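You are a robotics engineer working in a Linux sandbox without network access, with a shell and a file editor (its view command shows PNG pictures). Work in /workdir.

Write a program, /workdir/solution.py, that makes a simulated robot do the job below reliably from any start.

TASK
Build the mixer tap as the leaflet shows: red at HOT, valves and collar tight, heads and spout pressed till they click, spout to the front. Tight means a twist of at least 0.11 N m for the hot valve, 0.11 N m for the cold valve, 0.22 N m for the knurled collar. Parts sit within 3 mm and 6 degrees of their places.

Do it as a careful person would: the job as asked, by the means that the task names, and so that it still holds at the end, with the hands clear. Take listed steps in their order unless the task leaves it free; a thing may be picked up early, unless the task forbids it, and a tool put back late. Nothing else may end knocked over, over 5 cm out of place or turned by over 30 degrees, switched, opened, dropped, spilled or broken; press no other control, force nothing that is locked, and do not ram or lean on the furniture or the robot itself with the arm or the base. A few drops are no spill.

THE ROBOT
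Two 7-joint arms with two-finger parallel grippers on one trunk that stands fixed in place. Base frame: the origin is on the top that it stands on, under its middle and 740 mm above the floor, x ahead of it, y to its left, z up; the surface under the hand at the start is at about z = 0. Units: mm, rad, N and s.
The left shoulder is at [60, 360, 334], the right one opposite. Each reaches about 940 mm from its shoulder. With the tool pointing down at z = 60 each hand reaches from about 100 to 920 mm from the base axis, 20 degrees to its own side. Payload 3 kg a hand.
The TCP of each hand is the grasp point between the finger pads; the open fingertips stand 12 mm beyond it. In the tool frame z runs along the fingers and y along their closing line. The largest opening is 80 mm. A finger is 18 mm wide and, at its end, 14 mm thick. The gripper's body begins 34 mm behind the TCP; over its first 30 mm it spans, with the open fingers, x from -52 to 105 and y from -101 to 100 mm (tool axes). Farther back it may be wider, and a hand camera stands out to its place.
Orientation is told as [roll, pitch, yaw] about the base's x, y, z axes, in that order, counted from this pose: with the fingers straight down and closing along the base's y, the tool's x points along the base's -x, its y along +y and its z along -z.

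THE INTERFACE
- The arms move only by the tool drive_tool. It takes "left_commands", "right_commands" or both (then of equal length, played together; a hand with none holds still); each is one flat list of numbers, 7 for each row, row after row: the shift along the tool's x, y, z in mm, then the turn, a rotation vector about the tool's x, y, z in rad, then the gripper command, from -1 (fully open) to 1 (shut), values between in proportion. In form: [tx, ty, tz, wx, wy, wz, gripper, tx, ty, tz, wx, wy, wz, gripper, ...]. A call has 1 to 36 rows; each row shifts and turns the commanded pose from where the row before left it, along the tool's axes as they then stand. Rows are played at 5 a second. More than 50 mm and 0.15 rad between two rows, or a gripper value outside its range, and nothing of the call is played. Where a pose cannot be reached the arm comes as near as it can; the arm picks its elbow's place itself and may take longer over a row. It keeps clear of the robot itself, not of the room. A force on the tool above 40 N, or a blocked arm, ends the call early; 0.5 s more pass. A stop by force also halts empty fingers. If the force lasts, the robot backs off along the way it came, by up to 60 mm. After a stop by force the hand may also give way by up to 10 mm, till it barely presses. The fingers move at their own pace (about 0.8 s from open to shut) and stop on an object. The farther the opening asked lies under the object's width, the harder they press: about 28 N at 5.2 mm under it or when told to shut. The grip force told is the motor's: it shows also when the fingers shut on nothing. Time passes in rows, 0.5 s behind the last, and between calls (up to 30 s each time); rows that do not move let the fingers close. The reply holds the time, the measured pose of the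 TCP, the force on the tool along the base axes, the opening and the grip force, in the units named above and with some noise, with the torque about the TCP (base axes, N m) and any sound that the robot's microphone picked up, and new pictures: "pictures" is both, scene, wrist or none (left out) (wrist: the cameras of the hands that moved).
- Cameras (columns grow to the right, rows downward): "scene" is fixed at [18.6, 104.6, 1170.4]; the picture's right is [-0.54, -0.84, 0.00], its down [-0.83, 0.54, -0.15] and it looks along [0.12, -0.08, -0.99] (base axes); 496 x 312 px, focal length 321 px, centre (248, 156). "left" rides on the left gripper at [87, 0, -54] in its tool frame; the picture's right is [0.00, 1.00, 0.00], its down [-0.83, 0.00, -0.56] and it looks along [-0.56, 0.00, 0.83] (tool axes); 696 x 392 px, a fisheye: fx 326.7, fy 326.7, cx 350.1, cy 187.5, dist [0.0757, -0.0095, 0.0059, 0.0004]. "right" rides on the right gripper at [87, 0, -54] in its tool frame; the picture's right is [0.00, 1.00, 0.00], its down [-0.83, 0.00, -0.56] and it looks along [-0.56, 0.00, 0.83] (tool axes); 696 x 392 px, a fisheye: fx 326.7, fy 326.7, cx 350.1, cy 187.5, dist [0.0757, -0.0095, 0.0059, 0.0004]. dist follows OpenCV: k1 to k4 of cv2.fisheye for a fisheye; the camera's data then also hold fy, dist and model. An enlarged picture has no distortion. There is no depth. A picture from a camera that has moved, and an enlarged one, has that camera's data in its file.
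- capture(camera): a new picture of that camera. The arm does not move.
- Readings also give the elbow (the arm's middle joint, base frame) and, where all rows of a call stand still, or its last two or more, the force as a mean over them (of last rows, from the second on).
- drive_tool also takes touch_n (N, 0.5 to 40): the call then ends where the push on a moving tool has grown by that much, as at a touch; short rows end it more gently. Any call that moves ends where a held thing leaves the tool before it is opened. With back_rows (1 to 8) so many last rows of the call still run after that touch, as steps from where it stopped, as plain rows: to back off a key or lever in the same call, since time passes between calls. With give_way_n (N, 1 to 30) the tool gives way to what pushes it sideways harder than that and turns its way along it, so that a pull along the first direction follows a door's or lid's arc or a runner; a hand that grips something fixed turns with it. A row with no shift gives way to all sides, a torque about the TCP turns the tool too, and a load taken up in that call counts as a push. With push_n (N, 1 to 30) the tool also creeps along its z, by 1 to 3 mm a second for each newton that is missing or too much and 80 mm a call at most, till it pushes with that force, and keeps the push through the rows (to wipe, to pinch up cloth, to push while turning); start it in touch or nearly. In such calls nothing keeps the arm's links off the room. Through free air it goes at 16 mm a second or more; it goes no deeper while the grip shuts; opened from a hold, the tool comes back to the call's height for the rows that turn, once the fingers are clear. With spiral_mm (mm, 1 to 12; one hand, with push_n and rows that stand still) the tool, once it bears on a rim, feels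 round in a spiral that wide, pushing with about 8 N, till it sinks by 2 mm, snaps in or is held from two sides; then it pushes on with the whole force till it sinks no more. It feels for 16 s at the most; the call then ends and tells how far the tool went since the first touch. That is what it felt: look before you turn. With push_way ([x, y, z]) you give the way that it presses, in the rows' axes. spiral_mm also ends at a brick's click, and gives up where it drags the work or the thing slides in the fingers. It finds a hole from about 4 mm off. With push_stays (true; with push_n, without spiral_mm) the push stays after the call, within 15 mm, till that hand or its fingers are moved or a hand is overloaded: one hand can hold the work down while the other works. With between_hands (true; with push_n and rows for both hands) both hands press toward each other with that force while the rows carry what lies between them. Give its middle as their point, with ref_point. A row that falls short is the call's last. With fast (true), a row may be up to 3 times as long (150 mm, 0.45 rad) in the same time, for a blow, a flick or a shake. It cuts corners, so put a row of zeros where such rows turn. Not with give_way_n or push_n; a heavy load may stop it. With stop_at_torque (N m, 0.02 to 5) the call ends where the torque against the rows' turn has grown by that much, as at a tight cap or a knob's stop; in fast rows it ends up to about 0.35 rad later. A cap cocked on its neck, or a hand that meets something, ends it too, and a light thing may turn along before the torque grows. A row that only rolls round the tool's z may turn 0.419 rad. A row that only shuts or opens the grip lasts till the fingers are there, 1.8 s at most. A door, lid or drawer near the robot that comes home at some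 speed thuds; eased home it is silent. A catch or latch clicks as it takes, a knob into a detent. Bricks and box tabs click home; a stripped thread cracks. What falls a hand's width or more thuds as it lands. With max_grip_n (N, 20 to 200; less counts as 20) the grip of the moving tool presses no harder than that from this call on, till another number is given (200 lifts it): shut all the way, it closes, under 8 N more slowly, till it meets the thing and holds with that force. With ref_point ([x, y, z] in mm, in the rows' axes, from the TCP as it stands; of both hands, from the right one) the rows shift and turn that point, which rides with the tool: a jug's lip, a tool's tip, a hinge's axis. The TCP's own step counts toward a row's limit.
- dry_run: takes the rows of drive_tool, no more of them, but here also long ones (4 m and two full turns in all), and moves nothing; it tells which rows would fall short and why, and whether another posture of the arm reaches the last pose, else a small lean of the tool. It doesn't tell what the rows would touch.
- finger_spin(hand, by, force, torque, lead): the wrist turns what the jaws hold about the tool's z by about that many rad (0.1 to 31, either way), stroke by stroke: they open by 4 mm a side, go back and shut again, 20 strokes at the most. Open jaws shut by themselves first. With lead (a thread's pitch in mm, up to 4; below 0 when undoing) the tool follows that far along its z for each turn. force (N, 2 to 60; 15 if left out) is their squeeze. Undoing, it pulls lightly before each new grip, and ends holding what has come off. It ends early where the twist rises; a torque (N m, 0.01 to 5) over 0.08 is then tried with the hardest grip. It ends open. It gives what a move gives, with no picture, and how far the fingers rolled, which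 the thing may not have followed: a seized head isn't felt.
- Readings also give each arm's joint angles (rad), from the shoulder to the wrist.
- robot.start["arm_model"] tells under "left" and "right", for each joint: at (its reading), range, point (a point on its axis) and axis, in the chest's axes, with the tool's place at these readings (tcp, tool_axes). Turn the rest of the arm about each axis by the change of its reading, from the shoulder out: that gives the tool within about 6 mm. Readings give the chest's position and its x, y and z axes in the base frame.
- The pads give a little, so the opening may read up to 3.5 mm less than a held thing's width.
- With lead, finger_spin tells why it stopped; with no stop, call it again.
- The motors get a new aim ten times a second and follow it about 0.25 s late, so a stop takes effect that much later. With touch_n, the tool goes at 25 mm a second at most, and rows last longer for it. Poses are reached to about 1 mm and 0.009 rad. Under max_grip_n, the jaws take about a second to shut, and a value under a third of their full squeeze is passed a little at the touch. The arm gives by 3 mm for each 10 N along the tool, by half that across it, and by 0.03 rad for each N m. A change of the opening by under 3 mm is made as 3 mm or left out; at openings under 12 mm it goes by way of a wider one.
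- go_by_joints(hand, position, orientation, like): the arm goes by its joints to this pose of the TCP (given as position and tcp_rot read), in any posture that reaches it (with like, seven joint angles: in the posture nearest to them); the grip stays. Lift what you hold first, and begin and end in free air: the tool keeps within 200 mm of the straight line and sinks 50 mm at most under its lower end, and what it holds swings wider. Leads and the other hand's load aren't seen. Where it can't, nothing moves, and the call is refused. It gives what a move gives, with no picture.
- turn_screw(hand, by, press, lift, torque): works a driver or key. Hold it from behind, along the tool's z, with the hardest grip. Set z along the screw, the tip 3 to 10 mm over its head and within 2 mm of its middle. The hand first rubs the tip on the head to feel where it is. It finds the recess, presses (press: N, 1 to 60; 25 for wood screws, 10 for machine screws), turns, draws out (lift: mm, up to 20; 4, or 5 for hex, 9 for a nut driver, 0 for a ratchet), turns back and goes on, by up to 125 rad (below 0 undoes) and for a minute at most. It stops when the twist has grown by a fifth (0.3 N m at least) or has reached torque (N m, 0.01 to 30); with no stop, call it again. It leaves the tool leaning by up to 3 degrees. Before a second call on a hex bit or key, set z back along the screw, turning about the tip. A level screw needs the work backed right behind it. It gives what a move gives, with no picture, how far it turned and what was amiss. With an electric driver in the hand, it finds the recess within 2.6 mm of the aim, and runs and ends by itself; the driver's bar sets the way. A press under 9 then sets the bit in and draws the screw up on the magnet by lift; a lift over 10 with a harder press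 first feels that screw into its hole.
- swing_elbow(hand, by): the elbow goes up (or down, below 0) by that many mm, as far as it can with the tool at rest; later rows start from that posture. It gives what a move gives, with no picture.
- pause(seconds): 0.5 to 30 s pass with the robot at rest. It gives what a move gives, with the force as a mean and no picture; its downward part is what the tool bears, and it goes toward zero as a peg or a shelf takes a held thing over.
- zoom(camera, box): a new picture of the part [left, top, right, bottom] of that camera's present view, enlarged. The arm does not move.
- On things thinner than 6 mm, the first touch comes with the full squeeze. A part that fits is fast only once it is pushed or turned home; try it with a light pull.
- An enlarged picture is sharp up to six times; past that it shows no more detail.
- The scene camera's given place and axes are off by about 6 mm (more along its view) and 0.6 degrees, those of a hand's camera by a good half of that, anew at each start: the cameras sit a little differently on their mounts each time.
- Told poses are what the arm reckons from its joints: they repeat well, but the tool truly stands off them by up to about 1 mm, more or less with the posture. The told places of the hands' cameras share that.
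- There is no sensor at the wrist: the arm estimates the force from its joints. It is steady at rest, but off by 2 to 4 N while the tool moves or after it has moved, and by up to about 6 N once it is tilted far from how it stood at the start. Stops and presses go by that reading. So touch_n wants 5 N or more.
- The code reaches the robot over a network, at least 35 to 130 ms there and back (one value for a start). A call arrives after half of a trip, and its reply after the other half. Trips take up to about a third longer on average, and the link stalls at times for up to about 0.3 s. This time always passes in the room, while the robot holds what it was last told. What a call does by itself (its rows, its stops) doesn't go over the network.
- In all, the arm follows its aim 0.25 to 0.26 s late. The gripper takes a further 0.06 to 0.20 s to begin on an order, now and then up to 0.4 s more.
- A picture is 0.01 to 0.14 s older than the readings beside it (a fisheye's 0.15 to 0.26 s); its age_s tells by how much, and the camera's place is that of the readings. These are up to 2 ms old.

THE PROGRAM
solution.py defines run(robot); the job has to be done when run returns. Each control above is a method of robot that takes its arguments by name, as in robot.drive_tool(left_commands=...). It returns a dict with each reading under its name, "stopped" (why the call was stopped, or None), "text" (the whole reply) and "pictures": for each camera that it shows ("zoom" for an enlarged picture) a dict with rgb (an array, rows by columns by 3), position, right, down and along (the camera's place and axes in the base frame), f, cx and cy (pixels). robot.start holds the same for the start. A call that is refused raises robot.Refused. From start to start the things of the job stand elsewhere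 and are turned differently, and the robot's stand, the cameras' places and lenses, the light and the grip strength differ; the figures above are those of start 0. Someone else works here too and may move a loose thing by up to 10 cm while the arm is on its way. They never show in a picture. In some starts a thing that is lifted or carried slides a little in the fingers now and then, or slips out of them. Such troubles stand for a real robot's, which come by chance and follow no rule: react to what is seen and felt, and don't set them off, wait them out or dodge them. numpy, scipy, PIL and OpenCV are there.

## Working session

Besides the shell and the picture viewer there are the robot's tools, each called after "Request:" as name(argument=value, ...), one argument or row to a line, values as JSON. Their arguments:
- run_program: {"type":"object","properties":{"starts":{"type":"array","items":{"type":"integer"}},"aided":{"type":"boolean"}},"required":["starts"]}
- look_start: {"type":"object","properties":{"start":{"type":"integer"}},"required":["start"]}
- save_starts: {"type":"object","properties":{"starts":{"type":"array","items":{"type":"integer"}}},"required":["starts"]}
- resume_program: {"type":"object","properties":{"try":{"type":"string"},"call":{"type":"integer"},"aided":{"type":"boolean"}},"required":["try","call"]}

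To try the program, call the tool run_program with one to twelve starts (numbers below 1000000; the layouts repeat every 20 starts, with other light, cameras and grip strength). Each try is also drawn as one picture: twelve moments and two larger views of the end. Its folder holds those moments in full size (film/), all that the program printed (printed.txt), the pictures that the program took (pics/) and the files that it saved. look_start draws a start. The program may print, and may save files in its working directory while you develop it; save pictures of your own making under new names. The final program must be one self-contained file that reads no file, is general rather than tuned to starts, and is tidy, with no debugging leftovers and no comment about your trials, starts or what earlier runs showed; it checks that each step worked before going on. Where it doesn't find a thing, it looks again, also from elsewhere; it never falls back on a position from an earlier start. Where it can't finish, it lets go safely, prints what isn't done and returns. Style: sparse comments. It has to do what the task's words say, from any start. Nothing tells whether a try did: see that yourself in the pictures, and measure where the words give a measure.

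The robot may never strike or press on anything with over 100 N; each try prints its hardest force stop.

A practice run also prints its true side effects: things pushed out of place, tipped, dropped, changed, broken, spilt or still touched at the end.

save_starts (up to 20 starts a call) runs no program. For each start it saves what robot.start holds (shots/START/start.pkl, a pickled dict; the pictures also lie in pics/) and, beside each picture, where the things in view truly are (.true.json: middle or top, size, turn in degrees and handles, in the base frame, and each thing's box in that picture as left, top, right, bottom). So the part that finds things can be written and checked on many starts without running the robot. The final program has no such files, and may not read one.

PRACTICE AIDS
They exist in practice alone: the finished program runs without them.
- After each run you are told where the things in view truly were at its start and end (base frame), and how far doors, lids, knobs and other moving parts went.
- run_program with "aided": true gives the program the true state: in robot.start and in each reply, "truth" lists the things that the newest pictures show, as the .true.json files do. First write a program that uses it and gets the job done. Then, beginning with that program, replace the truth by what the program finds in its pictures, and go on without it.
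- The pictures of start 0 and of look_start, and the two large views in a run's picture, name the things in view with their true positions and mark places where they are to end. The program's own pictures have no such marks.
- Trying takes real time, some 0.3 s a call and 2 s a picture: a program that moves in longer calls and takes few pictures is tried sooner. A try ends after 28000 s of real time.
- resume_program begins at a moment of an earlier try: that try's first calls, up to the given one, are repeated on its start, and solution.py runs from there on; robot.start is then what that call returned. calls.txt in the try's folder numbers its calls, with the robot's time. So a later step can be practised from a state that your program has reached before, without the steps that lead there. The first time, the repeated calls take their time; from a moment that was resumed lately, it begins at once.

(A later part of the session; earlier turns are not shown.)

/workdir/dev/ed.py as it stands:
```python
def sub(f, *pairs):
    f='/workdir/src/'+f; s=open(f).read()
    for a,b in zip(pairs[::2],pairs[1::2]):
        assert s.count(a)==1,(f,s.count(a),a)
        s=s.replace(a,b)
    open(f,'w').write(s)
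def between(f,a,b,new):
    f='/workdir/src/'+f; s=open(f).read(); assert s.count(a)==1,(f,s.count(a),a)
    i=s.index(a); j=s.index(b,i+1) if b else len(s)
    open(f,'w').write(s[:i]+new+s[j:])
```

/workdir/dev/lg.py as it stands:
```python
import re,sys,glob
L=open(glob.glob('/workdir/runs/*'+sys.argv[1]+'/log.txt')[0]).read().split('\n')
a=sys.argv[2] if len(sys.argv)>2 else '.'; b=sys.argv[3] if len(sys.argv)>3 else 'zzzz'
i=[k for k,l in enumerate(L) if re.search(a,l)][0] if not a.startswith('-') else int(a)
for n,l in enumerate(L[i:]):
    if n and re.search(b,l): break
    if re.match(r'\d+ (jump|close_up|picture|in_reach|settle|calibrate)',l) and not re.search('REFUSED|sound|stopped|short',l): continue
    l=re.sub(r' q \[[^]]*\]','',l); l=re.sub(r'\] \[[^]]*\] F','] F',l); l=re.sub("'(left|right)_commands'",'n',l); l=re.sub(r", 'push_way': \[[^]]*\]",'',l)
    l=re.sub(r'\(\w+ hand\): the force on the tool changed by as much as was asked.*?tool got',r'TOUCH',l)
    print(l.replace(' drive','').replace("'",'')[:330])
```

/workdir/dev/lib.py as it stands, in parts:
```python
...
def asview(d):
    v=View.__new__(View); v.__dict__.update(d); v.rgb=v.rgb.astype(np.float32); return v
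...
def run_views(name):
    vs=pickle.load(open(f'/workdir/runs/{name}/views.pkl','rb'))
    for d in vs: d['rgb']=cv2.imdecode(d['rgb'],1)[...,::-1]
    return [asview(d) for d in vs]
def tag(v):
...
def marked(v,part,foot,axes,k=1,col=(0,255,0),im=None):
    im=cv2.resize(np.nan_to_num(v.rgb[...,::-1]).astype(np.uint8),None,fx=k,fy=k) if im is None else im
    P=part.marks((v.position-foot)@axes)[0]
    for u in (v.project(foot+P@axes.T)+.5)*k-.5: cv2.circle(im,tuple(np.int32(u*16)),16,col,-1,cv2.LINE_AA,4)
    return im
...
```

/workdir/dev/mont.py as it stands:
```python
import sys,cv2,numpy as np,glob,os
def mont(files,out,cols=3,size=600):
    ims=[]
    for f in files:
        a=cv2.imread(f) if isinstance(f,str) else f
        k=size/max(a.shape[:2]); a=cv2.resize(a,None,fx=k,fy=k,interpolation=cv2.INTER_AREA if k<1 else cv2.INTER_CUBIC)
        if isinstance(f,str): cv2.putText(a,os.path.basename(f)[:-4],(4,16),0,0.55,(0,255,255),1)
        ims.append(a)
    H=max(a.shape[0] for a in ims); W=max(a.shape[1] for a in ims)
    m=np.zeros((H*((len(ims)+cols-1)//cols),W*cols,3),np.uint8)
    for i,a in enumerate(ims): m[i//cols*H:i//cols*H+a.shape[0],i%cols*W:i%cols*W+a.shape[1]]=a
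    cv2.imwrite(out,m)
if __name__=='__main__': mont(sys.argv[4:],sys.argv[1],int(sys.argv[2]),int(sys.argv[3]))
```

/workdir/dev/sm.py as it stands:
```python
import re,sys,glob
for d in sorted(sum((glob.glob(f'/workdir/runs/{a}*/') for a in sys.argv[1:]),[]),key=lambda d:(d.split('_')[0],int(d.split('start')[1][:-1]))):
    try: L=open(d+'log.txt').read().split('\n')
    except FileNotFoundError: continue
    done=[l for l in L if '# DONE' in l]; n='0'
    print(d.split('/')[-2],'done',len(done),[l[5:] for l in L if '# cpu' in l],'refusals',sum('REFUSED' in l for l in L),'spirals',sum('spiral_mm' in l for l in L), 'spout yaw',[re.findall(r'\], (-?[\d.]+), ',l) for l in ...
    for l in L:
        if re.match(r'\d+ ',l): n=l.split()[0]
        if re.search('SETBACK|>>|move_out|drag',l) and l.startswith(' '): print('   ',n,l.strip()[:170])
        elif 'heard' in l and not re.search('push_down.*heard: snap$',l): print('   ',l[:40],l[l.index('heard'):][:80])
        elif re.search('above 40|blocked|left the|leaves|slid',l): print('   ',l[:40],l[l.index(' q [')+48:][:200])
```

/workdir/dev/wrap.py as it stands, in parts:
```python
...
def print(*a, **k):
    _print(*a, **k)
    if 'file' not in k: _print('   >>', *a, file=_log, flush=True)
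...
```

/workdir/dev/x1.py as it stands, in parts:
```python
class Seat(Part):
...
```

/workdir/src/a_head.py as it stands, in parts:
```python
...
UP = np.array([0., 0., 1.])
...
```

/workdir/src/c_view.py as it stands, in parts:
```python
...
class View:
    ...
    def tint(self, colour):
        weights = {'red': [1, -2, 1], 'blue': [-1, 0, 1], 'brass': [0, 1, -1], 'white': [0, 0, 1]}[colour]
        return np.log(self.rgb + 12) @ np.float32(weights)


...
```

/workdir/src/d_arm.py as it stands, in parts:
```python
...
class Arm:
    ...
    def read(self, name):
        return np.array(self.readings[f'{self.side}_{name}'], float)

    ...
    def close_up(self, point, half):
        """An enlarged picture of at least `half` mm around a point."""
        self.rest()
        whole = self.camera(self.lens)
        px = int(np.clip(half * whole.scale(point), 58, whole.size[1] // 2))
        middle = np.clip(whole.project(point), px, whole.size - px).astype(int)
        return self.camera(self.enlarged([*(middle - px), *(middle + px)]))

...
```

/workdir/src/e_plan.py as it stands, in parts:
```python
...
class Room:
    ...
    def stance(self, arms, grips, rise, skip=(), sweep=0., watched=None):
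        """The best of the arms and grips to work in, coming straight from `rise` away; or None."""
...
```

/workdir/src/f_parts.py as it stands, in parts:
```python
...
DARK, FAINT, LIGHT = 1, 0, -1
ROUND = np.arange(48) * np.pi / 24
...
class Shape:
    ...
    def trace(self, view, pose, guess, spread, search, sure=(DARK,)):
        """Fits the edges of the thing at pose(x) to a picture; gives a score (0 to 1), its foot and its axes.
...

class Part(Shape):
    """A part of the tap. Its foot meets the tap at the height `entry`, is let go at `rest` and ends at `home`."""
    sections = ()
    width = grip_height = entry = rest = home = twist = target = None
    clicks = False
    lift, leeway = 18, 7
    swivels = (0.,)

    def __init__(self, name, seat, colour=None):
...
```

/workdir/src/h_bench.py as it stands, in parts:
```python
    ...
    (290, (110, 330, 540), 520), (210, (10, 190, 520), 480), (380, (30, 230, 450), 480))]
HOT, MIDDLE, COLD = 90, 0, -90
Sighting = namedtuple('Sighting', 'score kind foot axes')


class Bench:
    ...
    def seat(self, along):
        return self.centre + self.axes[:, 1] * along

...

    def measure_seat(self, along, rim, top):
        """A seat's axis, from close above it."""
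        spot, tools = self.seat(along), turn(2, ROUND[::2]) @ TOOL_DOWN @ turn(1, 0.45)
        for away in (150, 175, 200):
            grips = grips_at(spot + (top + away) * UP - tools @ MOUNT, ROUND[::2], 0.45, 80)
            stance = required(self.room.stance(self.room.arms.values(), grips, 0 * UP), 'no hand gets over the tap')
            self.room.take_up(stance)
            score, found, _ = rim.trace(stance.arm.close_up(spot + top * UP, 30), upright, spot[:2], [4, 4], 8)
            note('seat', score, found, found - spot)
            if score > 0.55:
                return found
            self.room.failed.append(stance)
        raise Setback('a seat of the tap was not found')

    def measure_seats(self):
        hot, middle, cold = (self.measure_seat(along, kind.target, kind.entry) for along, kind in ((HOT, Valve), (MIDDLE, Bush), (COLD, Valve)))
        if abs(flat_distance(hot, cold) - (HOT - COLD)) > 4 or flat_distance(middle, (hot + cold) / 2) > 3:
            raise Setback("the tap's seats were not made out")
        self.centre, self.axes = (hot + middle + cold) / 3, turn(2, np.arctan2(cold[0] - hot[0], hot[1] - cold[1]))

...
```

```bash
cd /workdir && python dev/sm.py 031 | awk '{k=$0; sub(/^ +[0-9]+ /,"",k); if (k!=p) print substr($0,1,170); p=k}'
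```

```text
031_start1 done 2 ['cpu 209.62'] refusals 0 spirals 0 spout yaw []
    110 # SETBACK a seat of the tap was not found
    420 jump<travel<take_up go_by l  637.2 [ heard: thud stopped (left hand): the held thing left the tool; the commanded pos
    420 # SETBACK the hot shroud slipped out of the fingers
    786 # SETBACK the hot shroud was not found
    3368 >> Stopped: the hot shroud was not found. Not fitted: hot shroud, cold shroud, hot head, cold head, bush, collar, spout.
031_start3 done 0 ['cpu 40.14'] refusals 0 spirals 0 spout yaw []
    118 # SETBACK a seat of the tap was not found
    254 >> Stopped: a seat of the tap was not found. Not fitted: hot valve, cold valve, hot shroud, cold shroud, hot head, cold head, bush, collar, spout.
031_start5 done 7 ['cpu 311.29'] refusals 0 spirals 2 spout yaw []
    110 # SETBACK a seat of the tap was not found
    279 # SETBACK the cold valve is not home
    352 jump<travel<take_up go_by l  460.8 [ topped (left hand): the held thing left the tool; the commanded pose is now the measured one
    352 # SETBACK the hot valve slipped out of the fingers
    369 line<reach<lift drive l {'left_comma topped in row 5 (left hand): the held thing left the tool; the commanded pose is now the measured one
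    369 # SETBACK the hot valve slipped out of the fingers
    698 jump<travel<take_up go_by l  1037.8  heard: thud stopped (left hand): the held thing left the tool; the commanded pos
    698 # SETBACK the collar slipped out of the fingers
    1140 # SETBACK the collar was not found
    4172 >> Stopped: the collar was not found. Not fitted: collar, spout.
031_start7 done 9 ['cpu 75.71'] refusals 0 spirals 1 spout yaw [['-90.0']]
    68 # SETBACK a seat of the tap was not found
    381 # SETBACK the hot shroud is not where it was
    424 # move_out cold shroud -2.26
031_start8 done 1 ['cpu 89.17'] refusals 0 spirals 0 spout yaw []
    139 # SETBACK a seat of the tap was not found
    349 # move_out cold valve None
    349 # SETBACK no hand can get at the cold valve
    349 # move_out cold valve None
    349 # SETBACK no hand can get at the cold valve
    349 # move_out cold valve None
    349 # SETBACK no hand can get at the cold valve
    349 # move_out cold valve None
    349 # SETBACK no hand can get at the cold valve
    349 # move_out cold valve None
    349 # SETBACK no hand can get at the cold valve
    349 # move_out cold valve None
    349 # SETBACK no hand can get at the cold valve
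    349 # move_out cold valve None
    349 # SETBACK no hand can get at the cold valve
    349 # move_out cold valve None
    349 # SETBACK no hand can get at the cold valve
    349 # move_out cold valve None
    349 # SETBACK no hand can get at the cold valve
    349 >> Stopped: no hand can get at the cold valve. Not fitted: cold valve, hot shroud, cold shroud, hot head, cold head, bush, collar, spout.
031_start9 done 9 ['cpu 123.9'] refusals 1 spirals 2 spout yaw [['-89.0']]
    98 # SETBACK a seat of the tap was not found
    398 # SETBACK the cold valve is not home
    606 # move_out hot shroud -3.2
    676 line<reach<lift drive l {'left_comma topped in row 5 (left hand): the held thing left the tool; the commanded pose is now the measured one
    676 # SETBACK the cold shroud slipped out of the fingers
    725 line<withdraw<take drive r  1150.9 [ topped in row 5 (right hand): the held thing left the tool; the commanded pose is now the measured one
    725 # SETBACK the hot head slipped out of the fingers
    1061 # SETBACK the spout does not point to the front
031_start11 done 9 ['cpu 122.49'] refusals 5 spirals 1 spout yaw [['-90.0']]
    122 # SETBACK a seat of the tap was not found
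    280 # move_out hot valve -1.24
    458 jump<travel<take_up go_by r  665.3 [ heard: thud stopped (right hand): the held thing left the tool; the commanded po
    458 # SETBACK the hot shroud slipped out of the fingers
    467 # move_out hot shroud -1.13
    589 # move_out cold head -1.53
    601 line<descend<take drive r {'right_co he right forearm leant on something, up to 41 N stopped in row 8 (right hand): the arm was blocked; the commanded pose is now
    601 # SETBACK the right hand met something
    602 # move_out cold head -1.73
    622 jump<travel<take_up go_by r  943.3 [ topped (right hand): the held thing left the tool; the commanded pose is now the measured one
    622 # SETBACK the cold head slipped out of the fingers
    919 # SETBACK the spout does not point to the front
031_start12 done 9 ['cpu 107.08'] refusals 1 spirals 3 spout yaw [['-81.0']]
    71 # SETBACK a seat of the tap was not found
    629 # move_out collar -1.95
    640 # SETBACK the fingers missed the collar
    867 # SETBACK the spout does not point to the front
031_start13 done 9 ['cpu 95.17'] refusals 0 spirals 2 spout yaw [['-89.0']]
    95 # SETBACK a seat of the tap was not found
    295 jump<travel<take_up go_by l  431.3 [ heard: thud stopped (left hand): the held thing left the tool; the commanded pos
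    295 # SETBACK the cold valve slipped out of the fingers
    304 # move_out cold valve -0.66
    315 line<withdraw<take drive l  468.4 [4 topped in row 7 (left hand): the held thing left the tool; the commanded pose is now the measured one
    315 # SETBACK the cold valve slipped out of the fingers
    326 # move_out cold valve -0.68
    496 jump<travel<take_up go_by l  785.8 [ heard: thud stopped (left hand): the held thing left the tool; the commanded pos
    496 # SETBACK the hot shroud slipped out of the fingers
    637 # SETBACK the fingers missed the bush
031_start14 done 0 ['cpu 35.02'] refusals 0 spirals 0 spout yaw []
    96 # SETBACK a seat of the tap was not found
    212 >> Stopped: a seat of the tap was not found. Not fitted: hot valve, cold valve, hot shroud, cold shroud, hot head, cold head, bush, collar, spout.
031_start15 done 0 ['cpu 31.6'] refusals 0 spirals 0 spout yaw []
    84 # SETBACK a seat of the tap was not found
    196 >> Stopped: a seat of the tap was not found. Not fitted: hot valve, cold valve, hot shroud, cold shroud, hot head, cold head, bush, collar, spout.
031_start18 done 0 ['cpu 44.85'] refusals 0 spirals 0 spout yaw []
    126 # SETBACK a seat of the tap was not found
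    336 >> Stopped: a seat of the tap was not found. Not fitted: hot valve, cold valve, hot shroud, cold shroud, hot head, cold head, bush, collar, spout.
```

```bash
cd /workdir/dev && cat > t_seat.py <<'E'
from lib import *
ims=[]; TAP={1:200,3:200,9:200,13:200,14:200,2:0,11:0,19:0,10:-100,8:-200,18:-200}; res=[]
for d in sorted(sum((glob.glob(f'/workdir/runs/{a}*/views.pkl') for a in sys.argv[1:]),[])):
    run=d.split('/')[-2]; y0=TAP.get(int(run.split('start')[1])%20,100)
    for v in [v for v in run_views(run) if 'measure_seat' in v.who][-7:]:
        a=min((90,0,-90),key=lambda a:abs(y0+a-v.position[1])); K=Valve if a else Bush; spot=np.array([275,y0+a,0.])
        s,f,ax=K.target.trace(v,upright,spot[:2]+[2,-2],[4,4],8); res.append((s,a,f-spot,marked(v,K.target,f,ax)))
for mid in (0,1):
    r=sorted([r for r in res if (r[1]==0)==mid],key=lambda r:r[0]); print(len(r),np.array([x[0] for x in r[::4]]),'err',np.sort([np.linalg.norm(x[2]) for x in r])[::-1][:8]); ims+=[x[3] for x in r[::len(r)//6][:6]]
mont(ims,'/workdir/tmp/a.png',6,270)
E
python t_seat.py 031
```

```text
bash:  7647 Killed                     python t_seat.py 031
```

View /workdir/tmp/a.png

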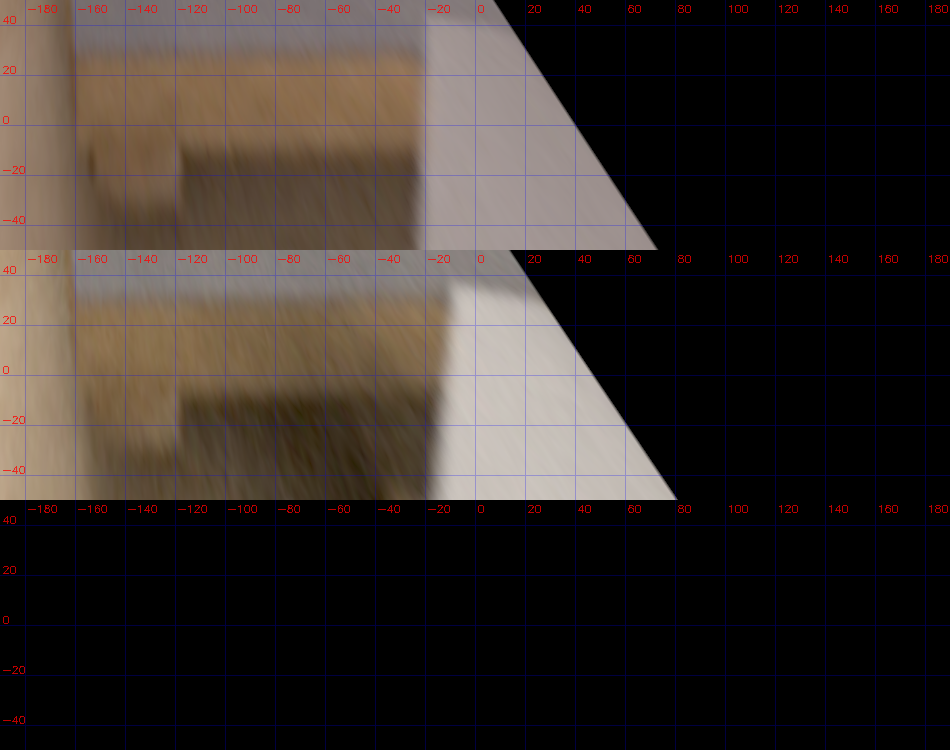

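```bash
cd /workdir/dev && python - <<'E'
s=open('lib.py').read()
s=s.replace('''    for d in vs: d['rgb']=cv2.imdecode(d['rgb'],1)[...,::-1]
    return [asview(d) for d in vs]''','''    return [LazyView(d) for d in vs]
class LazyView(View):
    def __init__(s,d): s.jpg=d.pop('rgb'); s.__dict__.update(d)
    rgb=property(lambda s: cv2.imdecode(s.jpg,1)[...,::-1].astype(np.float32))''')
open('lib.py','w').write(s)
E
python t_seat.py 031; df -h /workdir | tail -1; du -sh ../runs
```

```text
73 [0.33 0.35 0.4  0.4  0.4  0.42 0.42 0.44 0.46 0.46 0.48 0.48 0.5  0.52 0.54 0.56 0.56 0.6  0.65] err [1.98 1.64 1.6  1.51 1.42 1.38 1.33 1.31]
11 [0.71 0.71 0.71] err [1.08 0.94 0.77 0.71 0.48 0.4  0.34 0.31]
/dev/vda        252G  8.0G   74G  10% /
6.0G	../runs
```

View /workdir/tmp/a.png

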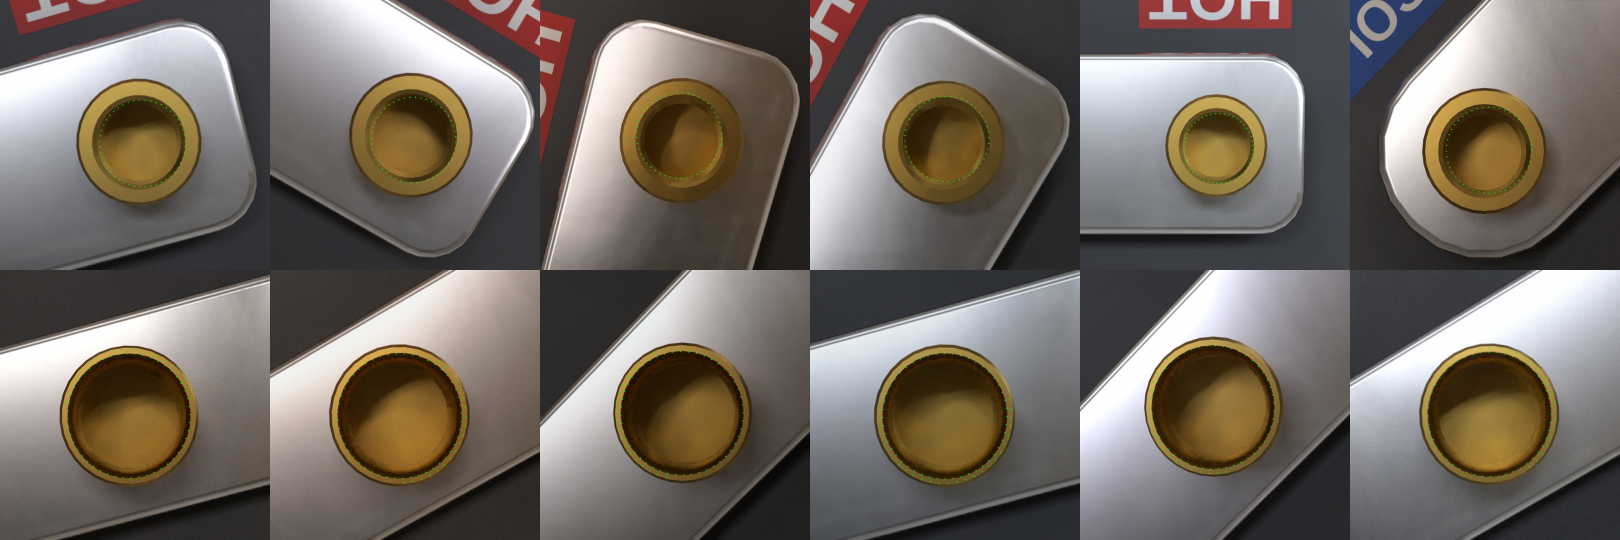

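```bash
cd /workdir/dev && python - <<'E'
from ed import *
sub('f_parts.py','''class Part(Shape):''','''class Seat(Shape):
    """A brass seat on the tap's plate, seen from straight above."""

    def __init__(self, top, radius):
        super().__init__((top, radius, LIGHT, ROUND))
        self.top = top

    def image(self, view):
        return np.minimum(view.tint('brass'), 0.6)


class Part(Shape):''')
sub('h_bench.py','''HOT, MIDDLE, COLD = 90, 0, -90
''','''HOT, MIDDLE, COLD = 90, 0, -90
SEATS = {HOT: Seat(101, 14), MIDDLE: Seat(111, 16), COLD: Seat(101, 14)}
''','def measure_seat(self, along, rim, top):','def measure_seat(self, along):',
'spot, tools = self.seat(along), turn','seat, spot, tools = SEATS[along], self.seat(along), turn','(top + away)','(seat.top + away)',
'rim.trace(stance.arm.close_up(spot + top * UP, 30), upright, spot[:2], [4, 4], 8)','seat.trace(stance.arm.close_up(spot + seat.top * UP, 30), upright, spot[:2], [4, 4], 8, (LIGHT,))',
'(self.measure_seat(along, kind.target, kind.entry) for along, kind in ((HOT, Valve), (MIDDLE, Bush), (COLD, Valve)))','map(self.measure_seat, SEATS)')
s=open('t_seat.py').read().replace('K=Valve if a else Bush','K=SEATS[a]').replace('K.target','K').replace('[4,4],8)','[4,4],8,(LIGHT,))'); open('t_seat.py','w').write(s)
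E
python t_seat.py 031; python lg.py 031_start5 '^27[0-3]' '^29[0-9]' | grep '#' ; python lg.py 031_start9 '^389' '^41[0-9]' | cut -c1-170| grep -v 'set_open\|withdraw\|reach<' ; python lg.py 031_start12 '===== spout' | grep '#' | cut -c1-130 | head -14
```

```text
73 [0.38 0.4  0.42 0.42 0.42 0.44 0.44 0.44 0.44 0.44 0.46 0.46 0.46 0.48 0.48 0.48 0.52 0.52 0.65] err [1.19 1.17 1.13 1.08 1.02 1.01 0.98 0.97]
11 [0.88 1.   1.  ] err [1.06 0.86 0.77 0.75 0.47 0.38 0.27 0.22]
   # felt cold valve 85.8
   # SETBACK the cold valve is not home
   # felt cold valve 86.0
389 roll<roll_to<tighten r  572.8 [274.6, 109.9, 123.8] F [0.5, 0.6, 0.9] Tz -0.07 w 33.6
394 line<descend<feel_height r {n: 1, touch_n: 10} 578.1 [276.5, 110.5, 189.0] F [1.6, 0.2, 0.7] Tz -0.09 w 0.0
397 line<feel_height<confirm_home r {n: 20, touch_n: 7} 584.1 [275.2, 110.7, 157.6] F [0.3, 0.5, 1.9] Tz 0.04 w 0.0 stopped in row 19 TOUCH
   # felt cold valve 87.6
   # SETBACK the cold valve is not home
405 line<descend<feel_height r {n: 1, touch_n: 10} 592.2 [275.1, 110.0, 182.0] F [0.1, 1.0, 1.0] Tz -0.08 w 0.0
406 line<feel_height<tighten r {n: 17, touch_n: 7} 596.0 [275.3, 110.3, 157.4] F [1.4, -0.2, -0.1] Tz 0.07 w 0.0 stopped in row 16 TOUCH
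   # felt cold valve 87.4
   # ===== spout -0.11
   # look spout 0.82 [ 380.96 -150.34    3.  ] [ 1.47 -0.31  0.  ] [-1.   -0.09 -0.04] [-0.04  0.    1.  ]
   # hold 0.74 [ 1.57 -0.11  2.15] [-3.63  0.56  4.39] TRUE off [-2.1  1.3 -5.2] tilt 3 vs 4
   # updated TRUE off [ 1.1 -1.4 -3. ] tilt 3 vs 4
   # hold 0.57 [-0.63  0.08  1.39] [-5.05  0.32  5.94] TRUE off [ 1.3 -2.1 -3.2] tilt 1 vs 0
   # updated TRUE off [ 8.2 -4.8  1. ] tilt 1 vs 0
   # short [ 0.12 -0.6  -0.65]
   # look spout 0.75 [274.32  99.33  78.85] [-0.66  0.26  0.  ] [-0.99 -0.14  0.  ] [0. 0. 1.]
   # look spout 0.74 [274.77  99.22  78.85] [ 0.45 -0.11  0.  ] [-0.99 -0.14  0.  ] [0. 0. 1.]
   # look spout 0.75 [274.39  99.22  78.85] [-0.38 -0.    0.  ] [-0.99 -0.13  0.  ] [0. 0. 1.]
   # look spout 0.73 [274.18  99.41  78.85] [-0.21  0.19  0.  ] [-0.99 -0.12  0.  ] [ 0. -0.  1.]
   # SETBACK the spout does not point to the front
   # look spout 0.75 [274.3   99.14  78.85] [ 0.12 -0.27  0.  ] [-0.99 -0.1   0.  ] [0. 0. 1.]
   # look spout 0.74 [274.91  99.29  78.85] [0.61 0.15 0.  ] [-0.99 -0.11  0.  ] [ 0. -0.  1.]
```

```bash
cd /workdir/dev && for r in 14.3 14.5 14.7; do sed "s/^ims=\[\];/SEATS[90]=SEATS[-90]=Seat(101,$r); ims=[];/" t_seat.py > x8.py; python x8.py 031 | head -1; done;  python lg.py 031_start12 '===== spout' | grep '#' | cut -c1-130 | tail -7; python lg.py 031_start12 '^84[0-9]' '^856' | cut -c1-150;  for s in 7 9 11 13; do echo $s; python lg.py 031_start$s '===== spout' | grep '#' | cut -c1-130 | sed -n '3,9p;$!{h;d}' ; done
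```

```text
73 [0.67 1.   1.   1.   1.   1.   1.   1.   1.   1.   1.   1.   1.   1.   1.   1.   1.   1.   1.  ] err [1.2  1.16 1.04 0.99 0.96 0.9  0.85 0.84]
73 [0.38 0.4  0.42 0.42 0.42 0.44 0.44 0.44 0.46 0.46 0.46 0.48 0.48 0.48 0.48 0.5  0.52 0.54 0.58] err [1.39 1.31 1.2  1.16 1.12 1.07 1.   0.88]
73 [0.29 0.31 0.31 0.31 0.33 0.33 0.33 0.33 0.33 0.35 0.35 0.35 0.35 0.35 0.38 0.38 0.38 0.38 0.4 ] err [1.65 1.46 1.46 1.34 1.34 1.28 1.25 1.22]
   # look spout 0.71 [274.69  99.07  78.85] [ 0.5  -0.08  0.  ] [-0.99 -0.12  0.  ] [0. 0. 1.]
   # SETBACK the spout does not point to the front
   # look spout 0.73 [274.58  99.27  78.85] [-0.11  0.2   0.  ] [-0.99 -0.12  0.  ] [0. 0. 1.]
   # look spout 0.74 [274.16  99.26  78.85] [-0.42 -0.01  0.  ] [-1.   -0.09  0.  ] [0. 0. 1.]
   # look spout 0.72 [274.65  98.81  78.85] [ 0.49 -0.44  0.  ] [-1.    0.03  0.  ] [ 0. -0.  1.]
   # DONE spout [274.65  98.81  78.85] ([216.0, 91.0, 195.0], -81.0, 0, [82.0, 308.0])
   # cpu 107.08
840 set_opening<face_front r  1351.8 [330.1, 194.3, 271.3] F [0.8, -0.3, -0.5] Tz -0.03 w 44.0
   # look spout 0.75 [274.39  99.22  78.85] [-0.38 -0.    0.  ] [-0.99 -0.13  0.  ] [0. 0. 1.]
844 line<reach<descend r  1355.5 [329.6, 194.6, 270.9] F [0.7, 0.3, -0.6] Tz -0.09 w 44.0
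846 line<descend<face_front r {n: 24, touch_n: 10} 1361.0 [274.9, 99.1, 223.7] F [1.0, 0.2, -0.9] Tz -0.11 w 44.0
850 set_opening<face_front r  1364.8 [275.1, 99.4, 224.2] F [0.3, 0.9, 0.1] Tz -0.25 w 22.0
851 line<face_front r  1366.2 [275.0, 99.3, 224.3] F [0.4, 0.4, 0.2] Tz 0.23 w 22.0
852 set_opening<face_front r  1367.6 [274.9, 99.4, 224.3] F [-0.3, 0.0, -1.4] Tz -0.09 w 44.0
853 line<withdraw<face_front r  1371.2 [329.8, 194.9, 270.9] F [0.9, -0.1, -0.5] Tz -0.1 w 44.0
854 set_opening<face_front r  1372.4 [329.7, 194.8, 271.0] F [0.7, 0.0, -1.0] Tz -0.04 w 44.0
   # look spout 0.73 [274.18  99.41  78.85] [-0.21  0.19  0.  ] [-0.99 -0.12  0.  ] [ 0. -0.  1.]
858 line<reach<descend r  1376.0 [329.2, 194.6, 270.3] F [1.0, -0.1, -0.1] Tz -0.09 w 44.0
860 line<descend<face_front r {n: 24, touch_n: 10} 1381.5 [274.1, 100.1, 223.4] F [0.2, 1.3, 0.1] Tz 0.03 w 44.0
864 set_opening<face_front r  1385.3 [274.7, 98.9, 224.6] F [1.5, 0.6, 0.6] Tz -0.15 w 22.0
865 line<face_front r  1386.5 [274.6, 98.8, 224.6] F [1.1, -3.6, -1.3] Tz 0.15 w 22.0
866 set_opening<face_front r  1387.9 [274.7, 98.7, 224.6] F [0.7, -0.4, -0.9] Tz -0.11 w 44.0
867 line<withdraw<face_front r  1391.5 [329.6, 194.1, 271.5] F [1.2, 0.2, 0.3] Tz -0.11 w 44.0
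   # SETBACK the spout does not point to the front
868 set_opening<face_front r  1392.7 [329.4, 194.2, 271.3] F [1.2, 0.2, 0.3] Tz -0.11 w 44.0
   # look spout 0.75 [274.3   99.14  78.85] [ 0.12 -0.27  0.  ] [-0.99 -0.1   0.  ] [0. 0. 1.]
872 line<reach<descend r  1396.2 [329.4, 194.3, 272.2] F [1.2, -0.8, 1.3] Tz -0.19 w 44.0
874 line<descend<face_front r {n: 24, touch_n: 10} 1401.7 [274.7, 100.4, 225.1] F [1.3, 0.6, -0.6] Tz -0.13 w 44.0
876 set_opening<face_front r  1403.9 [274.8, 99.1, 224.7] F [0.7, -1.3, 0.4] Tz -0.23 w 22.0
877 line<face_front r  1405.1 [275.0, 99.5, 224.7] F [-0.4, -1.0, 0.8] Tz 0.25 w 22.0
878 set_opening<face_front r  1406.5 [275.0, 99.4, 224.7] F [0.3, -0.5, 0.0] Tz 0.04 w 44.0
879 line<withdraw<face_front r  1410.1 [329.3, 194.0, 270.2] F [1.2, -1.3, 0.2] Tz -0.15 w 44.0
880 set_opening<face_front r  1411.3 [329.0, 194.1, 270.1] F [1.3, -1.1, 0.4] Tz -0.16 w 44.0
   # look spout 0.74 [274.91  99.29  78.85] [0.61 0.15 0.  ] [-0.99 -0.11  0.  ] [ 0. -0.  1.]
884 line<reach<descend r  1414.8 [329.7, 194.4, 272.3] F [0.8, -0.2, -0.8] Tz -0.3 w 44.0
886 line<descend<face_front r {n: 24, touch_n: 10} 1420.3 [274.9, 99.4, 224.9] F [0.9, 0.7, 0.6] Tz -0.13 w 44.0
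887 set_opening<face_front r  1421.7 [274.9, 99.4, 224.8] F [0.8, 0.7, 0.8] Tz -0.15 w 22.0
888 line<face_front r  1422.9 [274.9, 99.6, 224.9] F [1.3, -1.2, 1.8] Tz 0.24 w 22.0
889 set_opening<face_front r  1424.3 [275.0, 99.6, 224.8] F [0.4, 0.3, 0.0] Tz -0.02 w 44.0
890 line<withdraw<face_front r  1428.0 [328.8, 194.5, 270.2] F [1.0, -0.1, 0.2] Tz -0.14 w 44.0
891 set_opening<face_front r  1429.2 [328.9, 194.6, 270.1] F [1.3, 0.0, -0.1] Tz -0.15 w 44.0
   # look spout 0.75 [274.58  99.63  78.85] [-0.33  0.34  0.  ] [-1.   -0.07  0.  ] [ 0. -0.  1.]
895 line<reach<descend r  1432.7 [329.2, 194.1, 270.4] F [1.0, 0.2, -0.7] Tz -0.06 w 44.0
897 line<descend<face_front r {n: 24, touch_n: 10} 1438.2 [276.4, 99.9, 223.2] F [0.8, 0.0, -0.3] Tz 0.0 w 44.0
900 set_opening<face_front r  1441.2 [274.8, 99.4, 224.4] F [-1.0, 0.8, -1.1] Tz -0.2 w 22.0
901 line<face_front r  1442.4 [274.6, 99.0, 224.3] F [-2.3, 0.5, 1.6] Tz 0.19 w 22.0
902 set_opening<face_front r  1443.8 [274.7, 98.9, 224.3] F [0.4, 0.2, -0.9] Tz -0.26 w 44.0
903 line<withdraw<face_front r  1447.4 [330.4, 195.3, 270.4] F [1.0, -0.8, -1.6] Tz -0.16 w 44.0
904 set_opening<face_front r  1448.5 [330.5, 195.4, 270.3] F [1.0, -0.9, -1.5] Tz -0.16 w 44.0
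   # look spout 0.76 [274.37  99.2   78.85] [-0.2  -0.44  0.  ] [-0.99 -0.12  0.  ] [0. 0. 1.]
908 line<reach<descend r  1452.3 [328.7, 194.6, 270.8] F [1.2, -0.9, -0.8] Tz -0.15 w 44.0
910 line<descend<face_front r {n: 24, touch_n: 10} 1457.8 [275.3, 100.0, 223.8] F [1.8, -0.1, -0.4] Tz -0.15 w 44.0
912 set_opening<face_front r  1460.0 [274.9, 99.2, 224.5] F [0.1, 0.8, -0.8] Tz -0.27 w 22.0
913 line<face_front r  1461.2 [274.7, 99.0, 224.6] F [-2.3, -0.2, -1.1] Tz 0.23 w 22.0
914 set_opening<face_front r  1462.6 [275.1, 99.7, 224.8] F [0.8, 0.8, -1.0] Tz -0.07 w 44.0
915 line<withdraw<face_front r  1466.2 [329.0, 193.7, 270.5] F [0.9, -0.4, -0.1] Tz -0.31 w 44.0
   # SETBACK the spout does not point to the front
916 set_opening<face_front r  1467.3 [328.9, 193.7, 270.2] F [0.8, -0.4, -0.1] Tz -0.31 w 44.0
   # look spout 0.7 [274.1   99.26  78.85] [-0.28  0.06  0.  ] [-0.99 -0.12  0.  ] [0. 0. 1.]
920 line<reach<descend r  1470.9 [329.2, 194.7, 270.5] F [0.4, -0.8, -0.4] Tz -0.07 w 44.0
922 line<descend<face_front r {n: 24, touch_n: 10} 1476.4 [274.9, 98.7, 223.4] F [1.0, 0.5, -0.3] Tz -0.06 w 44.0
924 set_opening<face_front r  1478.6 [274.9, 99.2, 224.5] F [-0.2, 0.4, -0.5] Tz -0.03 w 22.0
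925 line<face_front r  1479.8 [274.9, 99.5, 224.5] F [-0.5, -0.5, 0.8] Tz 0.47 w 22.0
926 set_opening<face_front r  1481.0 [275.1, 99.4, 224.4] F [0.1, 0.2, -0.5] Tz -0.07 w 44.0
927 line<withdraw<face_front r  1484.6 [329.4, 195.1, 270.5] F [1.6, -0.2, -0.7] Tz -0.17 w 44.0
928 set_opening<face_front r  1485.8 [329.4, 195.0, 270.9] F [1.7, -0.3, -0.2] Tz -0.19 w 44.0
   # look spout 0.73 [274.5   99.71  78.85] [0.4  0.46 0.  ] [-1.   -0.05  0.  ] [ 0. -0.  1.]
932 line<reach<descend r  1489.4 [329.7, 193.7, 271.3] F [0.7, -0.2, 0.3] Tz -0.08 w 44.0
934 line<descend<face_front r {n: 24, touch_n: 10} 1494.9 [274.0, 100.0, 224.6] F [1.5, -0.5, -0.9] Tz -0.17 w 44.0
938 set_opening<face_front r  1498.5 [274.6, 99.1, 224.2] F [1.4, 0.9, -0.9] Tz -0.18 w 22.0
939 line<face_front r  1499.7 [274.5, 99.0, 224.2] F [-0.3, -3.8, -0.8] Tz 0.3 w 22.0
940 set_opening<face_front r  1501.1 [274.6, 100.0, 224.9] F [0.7, -0.8, 0.2] Tz -0.16 w 44.0
941 line<withdraw<face_front r  1504.7 [329.8, 193.8, 270.2] F [1.5, -0.3, -0.5] Tz -0.05 w 44.0
942 set_opening<face_front r  1505.8 [329.6, 193.7, 270.1] F [1.7, -0.2, -0.1] Tz -0.05 w 44.0
   # look spout 0.75 [274.19  99.15  78.85] [-0.31 -0.56  0.  ] [-0.99 -0.12  0.  ] [0. 0. 1.]
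946 line<reach<descend r  1509.3 [329.2, 194.5, 270.4] F [-0.1, 0.6, -1.3] Tz -0.04 w 44.0
948 line<descend<face_front r {n: 24, touch_n: 10} 1514.8 [275.2, 99.6, 223.7] F [1.4, -0.5, 0.7] Tz -0.32 w 44.0
953 set_opening<face_front r  1519.3 [274.7, 98.6, 225.4] F [0.8, -0.6, -0.1] Tz -0.24 w 22.0
954 line<face_front r  1520.5 [274.5, 98.7, 225.3] F [-0.1, 0.5, 1.3] Tz 0.19 w 22.0
955 set_opening<face_front r  1521.8 [274.7, 98.6, 225.3] F [0.5, -0.2, -0.2] Tz -0.16 w 44.0
956 line<withdraw<face_front r  1525.3 [328.9, 194.1, 269.6] F [0.5, -0.6, -1.5] Tz -0.21 w 44.0
957 set_opening<face_front r  1526.5 [328.8, 194.1, 269.6] F [0.5, -0.6, -1.5] Tz -0.2 w 44.0
   # look spout 0.71 [274.69  99.07  78.85] [ 0.5  -0.08  0.  ] [-0.99 -0.12  0.  ] [0. 0. 1.]
961 line<reach<descend r  1530.0 [329.4, 194.2, 270.8] F [0.7, -0.1, -0.1] Tz -0.12 w 44.0
963 line<descend<face_front r {n: 24, touch_n: 10} 1535.5 [275.4, 99.1, 224.3] F [2.3, -0.9, 0.6] Tz -0.21 w 44.0
964 set_opening<face_front r  1536.9 [275.1, 99.4, 224.6] F [1.0, 0.2, 1.1] Tz -0.21 w 22.0
965 line<face_front r  1538.1 [274.9, 99.1, 224.7] F [-1.0, 0.8, 1.0] Tz 0.47 w 22.0
966 set_opening<face_front r  1539.3 [275.2, 99.0, 224.7] F [0.5, 0.4, -0.7] Tz -0.09 w 44.0
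967 line<withdraw<face_front r  1542.9 [329.1, 194.8, 270.8] F [0.4, -0.4, -0.9] Tz -0.16 w 44.0
   # SETBACK the spout does not point to the front
968 set_opening<face_front r  1544.0 [329.0, 194.7, 270.7] F [0.5, -0.4, -0.7] Tz -0.16 w 44.0
   # look spout 0.73 [274.58  99.27  78.85] [-0.11  0.2   0.  ] [-0.99 -0.12  0.  ] [0. 0. 1.]
972 line<reach<descend r  1547.5 [329.5, 194.0, 271.0] F [-0.3, -0.3, -0.3] Tz -0.12 w 44.0
974 line<descend<face_front r {n: 24, touch_n: 10} 1552.9 [275.6, 98.6, 224.1] F [1.5, -0.4, 0.2] Tz -0.23 w 44.0
978 set_opening<face_front r  1556.8 [274.8, 99.1, 224.9] F [2.1, -1.1, -0.5] Tz -0.28 w 22.0
979 line<face_front r  1558.0 [274.7, 99.2, 224.9] F [0.3, -4.2, -1.1] Tz 0.3 w 22.0
980 set_opening<face_front r  1559.2 [274.5, 99.2, 224.8] F [1.7, -0.1, -1.6] Tz -0.25 w 44.0
981 line<withdraw<face_front r  1562.8 [329.2, 194.9, 271.5] F [0.2, -0.1, -0.8] Tz -0.21 w 44.0
982 set_opening<face_front r  1563.9 [329.0, 194.8, 271.3] F [0.5, 0.0, -0.6] Tz -0.17 w 44.0
   # look spout 0.74 [274.16  99.26  78.85] [-0.42 -0.01  0.  ] [-1.   -0.09  0.  ] [0. 0. 1.]
986 line<reach<descend r  1567.4 [329.2, 194.1, 270.1] F [0.5, -0.2, -0.7] Tz -0.11 w 44.0
988 line<descend<face_front r {n: 24, touch_n: 10} 1572.9 [274.4, 100.1, 223.9] F [1.9, -0.3, -1.2] Tz -0.11 w 44.0
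993 set_opening<face_front r  1577.3 [274.8, 98.9, 225.4] F [-2.1, -1.4, 1.4] Tz -0.25 w 22.0
994 line<face_front r  1578.5 [274.7, 98.8, 225.4] F [-1.5, 0.4, -0.2] Tz 0.24 w 22.0
995 set_opening<face_front r  1579.9 [275.6, 98.9, 225.3] F [1.4, 0.1, 0.4] Tz -0.22 w 44.0
996 line<withdraw<face_front r  1583.5 [328.8, 193.7, 270.6] F [-0.7, -0.3, -1.7] Tz -0.08 w 44.0
997 set_opening<face_front r  1584.7 [328.3, 193.7, 270.5] F [-0.7, -0.4, -1.5] Tz -0.11 w 44.0
   # look spout 0.72 [274.65  98.81  78.85] [ 0.49 -0.44  0.  ] [-1.    0.03  0.  ] [ 0. -0.  1.]
   # DONE spout [274.65  98.81  78.85] ([216.0, 91.0, 195.0], -81.0, 0, [82.0, 308.0])
   # cpu 107.08

7
   # hold 0.86 [-0.8   0.08 -1.28] [ 1.52 -0.67 -1.84] TRUE off [ 1.5 -2.8 -0.8] tilt 2 vs 2
   # updated TRUE off [-0.1 -1.5 -2. ] tilt 2 vs 2
   # hold 0.57 [ 0.49 -0.68  0.64] [0.12 0.21 0.2 ] TRUE off [ 0.6 -1.7 -2. ] tilt 0 vs 0
   # updated TRUE off [ 0.6 -1.5 -2.4] tilt 0 vs 0
   # short [-0.47 -0.04  1.57]
   # look spout 0.75 [273.84  98.62  78.27] [-1.53 -2.41  0.  ] [-1.   -0.02  0.  ] [0. 0. 1.]
   # DONE spout [273.84  98.62  78.27] ([216.0, 100.0, 195.0], -90.0, 0, [82.0, 308.0])
9
   # hold 0.76 [-2.63 -0.13 -2.4 ] [ 0.79 -1.26 -0.86] TRUE off [-0.6 -2.8 -1.4] tilt 10 vs 9
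   # updated TRUE off [-0.2 -2.1 -1.8] tilt 10 vs 10
   # hold 0.62 [-0.15 -0.29  0.54] [-0.01  0.09  0.13] TRUE off [-0.7 -1.9 -2.2] tilt 0 vs 0
   # updated TRUE off [-0.3 -1.8 -2.6] tilt 0 vs 0
   # short [0.5  0.4  1.56]
   # look spout 0.63 [273.49 200.02  77.86] [-1.11  0.08  0.  ] [-1.    0.03  0.01] [0.01 0.   1.  ]
   # look spout 0.67 [273.78 200.01  77.86] [ 0.3 -0.   0. ] [-0.99  0.12  0.01] [ 0.01 -0.    1.  ]
11
   # hold 0.87 [-1.02  0.13 -1.07] [-0.6  -0.34  0.78] TRUE off [-0.8 -1.5 -3.1] tilt 3 vs 2
   # updated TRUE off [ 0.6 -2.2 -2.1] tilt 3 vs 2
   # hold 0.6 [ 1.43 -0.78 -0.15] [ 0.55  0.22 -0.23] TRUE off [ 0.4 -2.2 -1.8] tilt 0 vs 0
   # updated TRUE off [-1.  -1.7 -1.8] tilt 0 vs 0
   # short [-0.46 -0.37  2.68]
   # look spout 0.78 [273.13  -0.22  79.48] [-1.92 -0.76  0.  ] [-1.   -0.07  0.01] [0.01 0.   1.  ]
   # look spout 0.74 [273.45  -0.88  79.48] [ 0.32 -0.67  0.  ] [-1.   -0.04  0.01] [0.01 0.   1.  ]
13
   # hold 0.86 [-1.76  0.72 -1.78] [-0.57 -0.79  0.22] TRUE off [-0.4 -1.1 -3.1] tilt 5 vs 6
   # updated TRUE off [ 0.7 -1.5 -2.1] tilt 5 vs 5
   # hold 0.65 [ 0.27 -0.58 -0.07] [ 0.03 -0.01  0.24] TRUE off [ 0.6 -1.9 -2. ] tilt 0 vs 0
   # updated TRUE off [ 0.6 -1.7 -2. ] tilt 0 vs 0
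   # short [0.27 1.34 1.62]
   # look spout 0.67 [274.77 198.97  81.12] [ 0.28 -1.41  0.  ] [-1.    0.07  0.  ] [ 0. -0.  1.]
   # look spout 0.65 [274.7  199.23  81.12] [-0.07  0.26  0.  ] [-1.    0.08  0.01] [ 0. -0.  1.]
```

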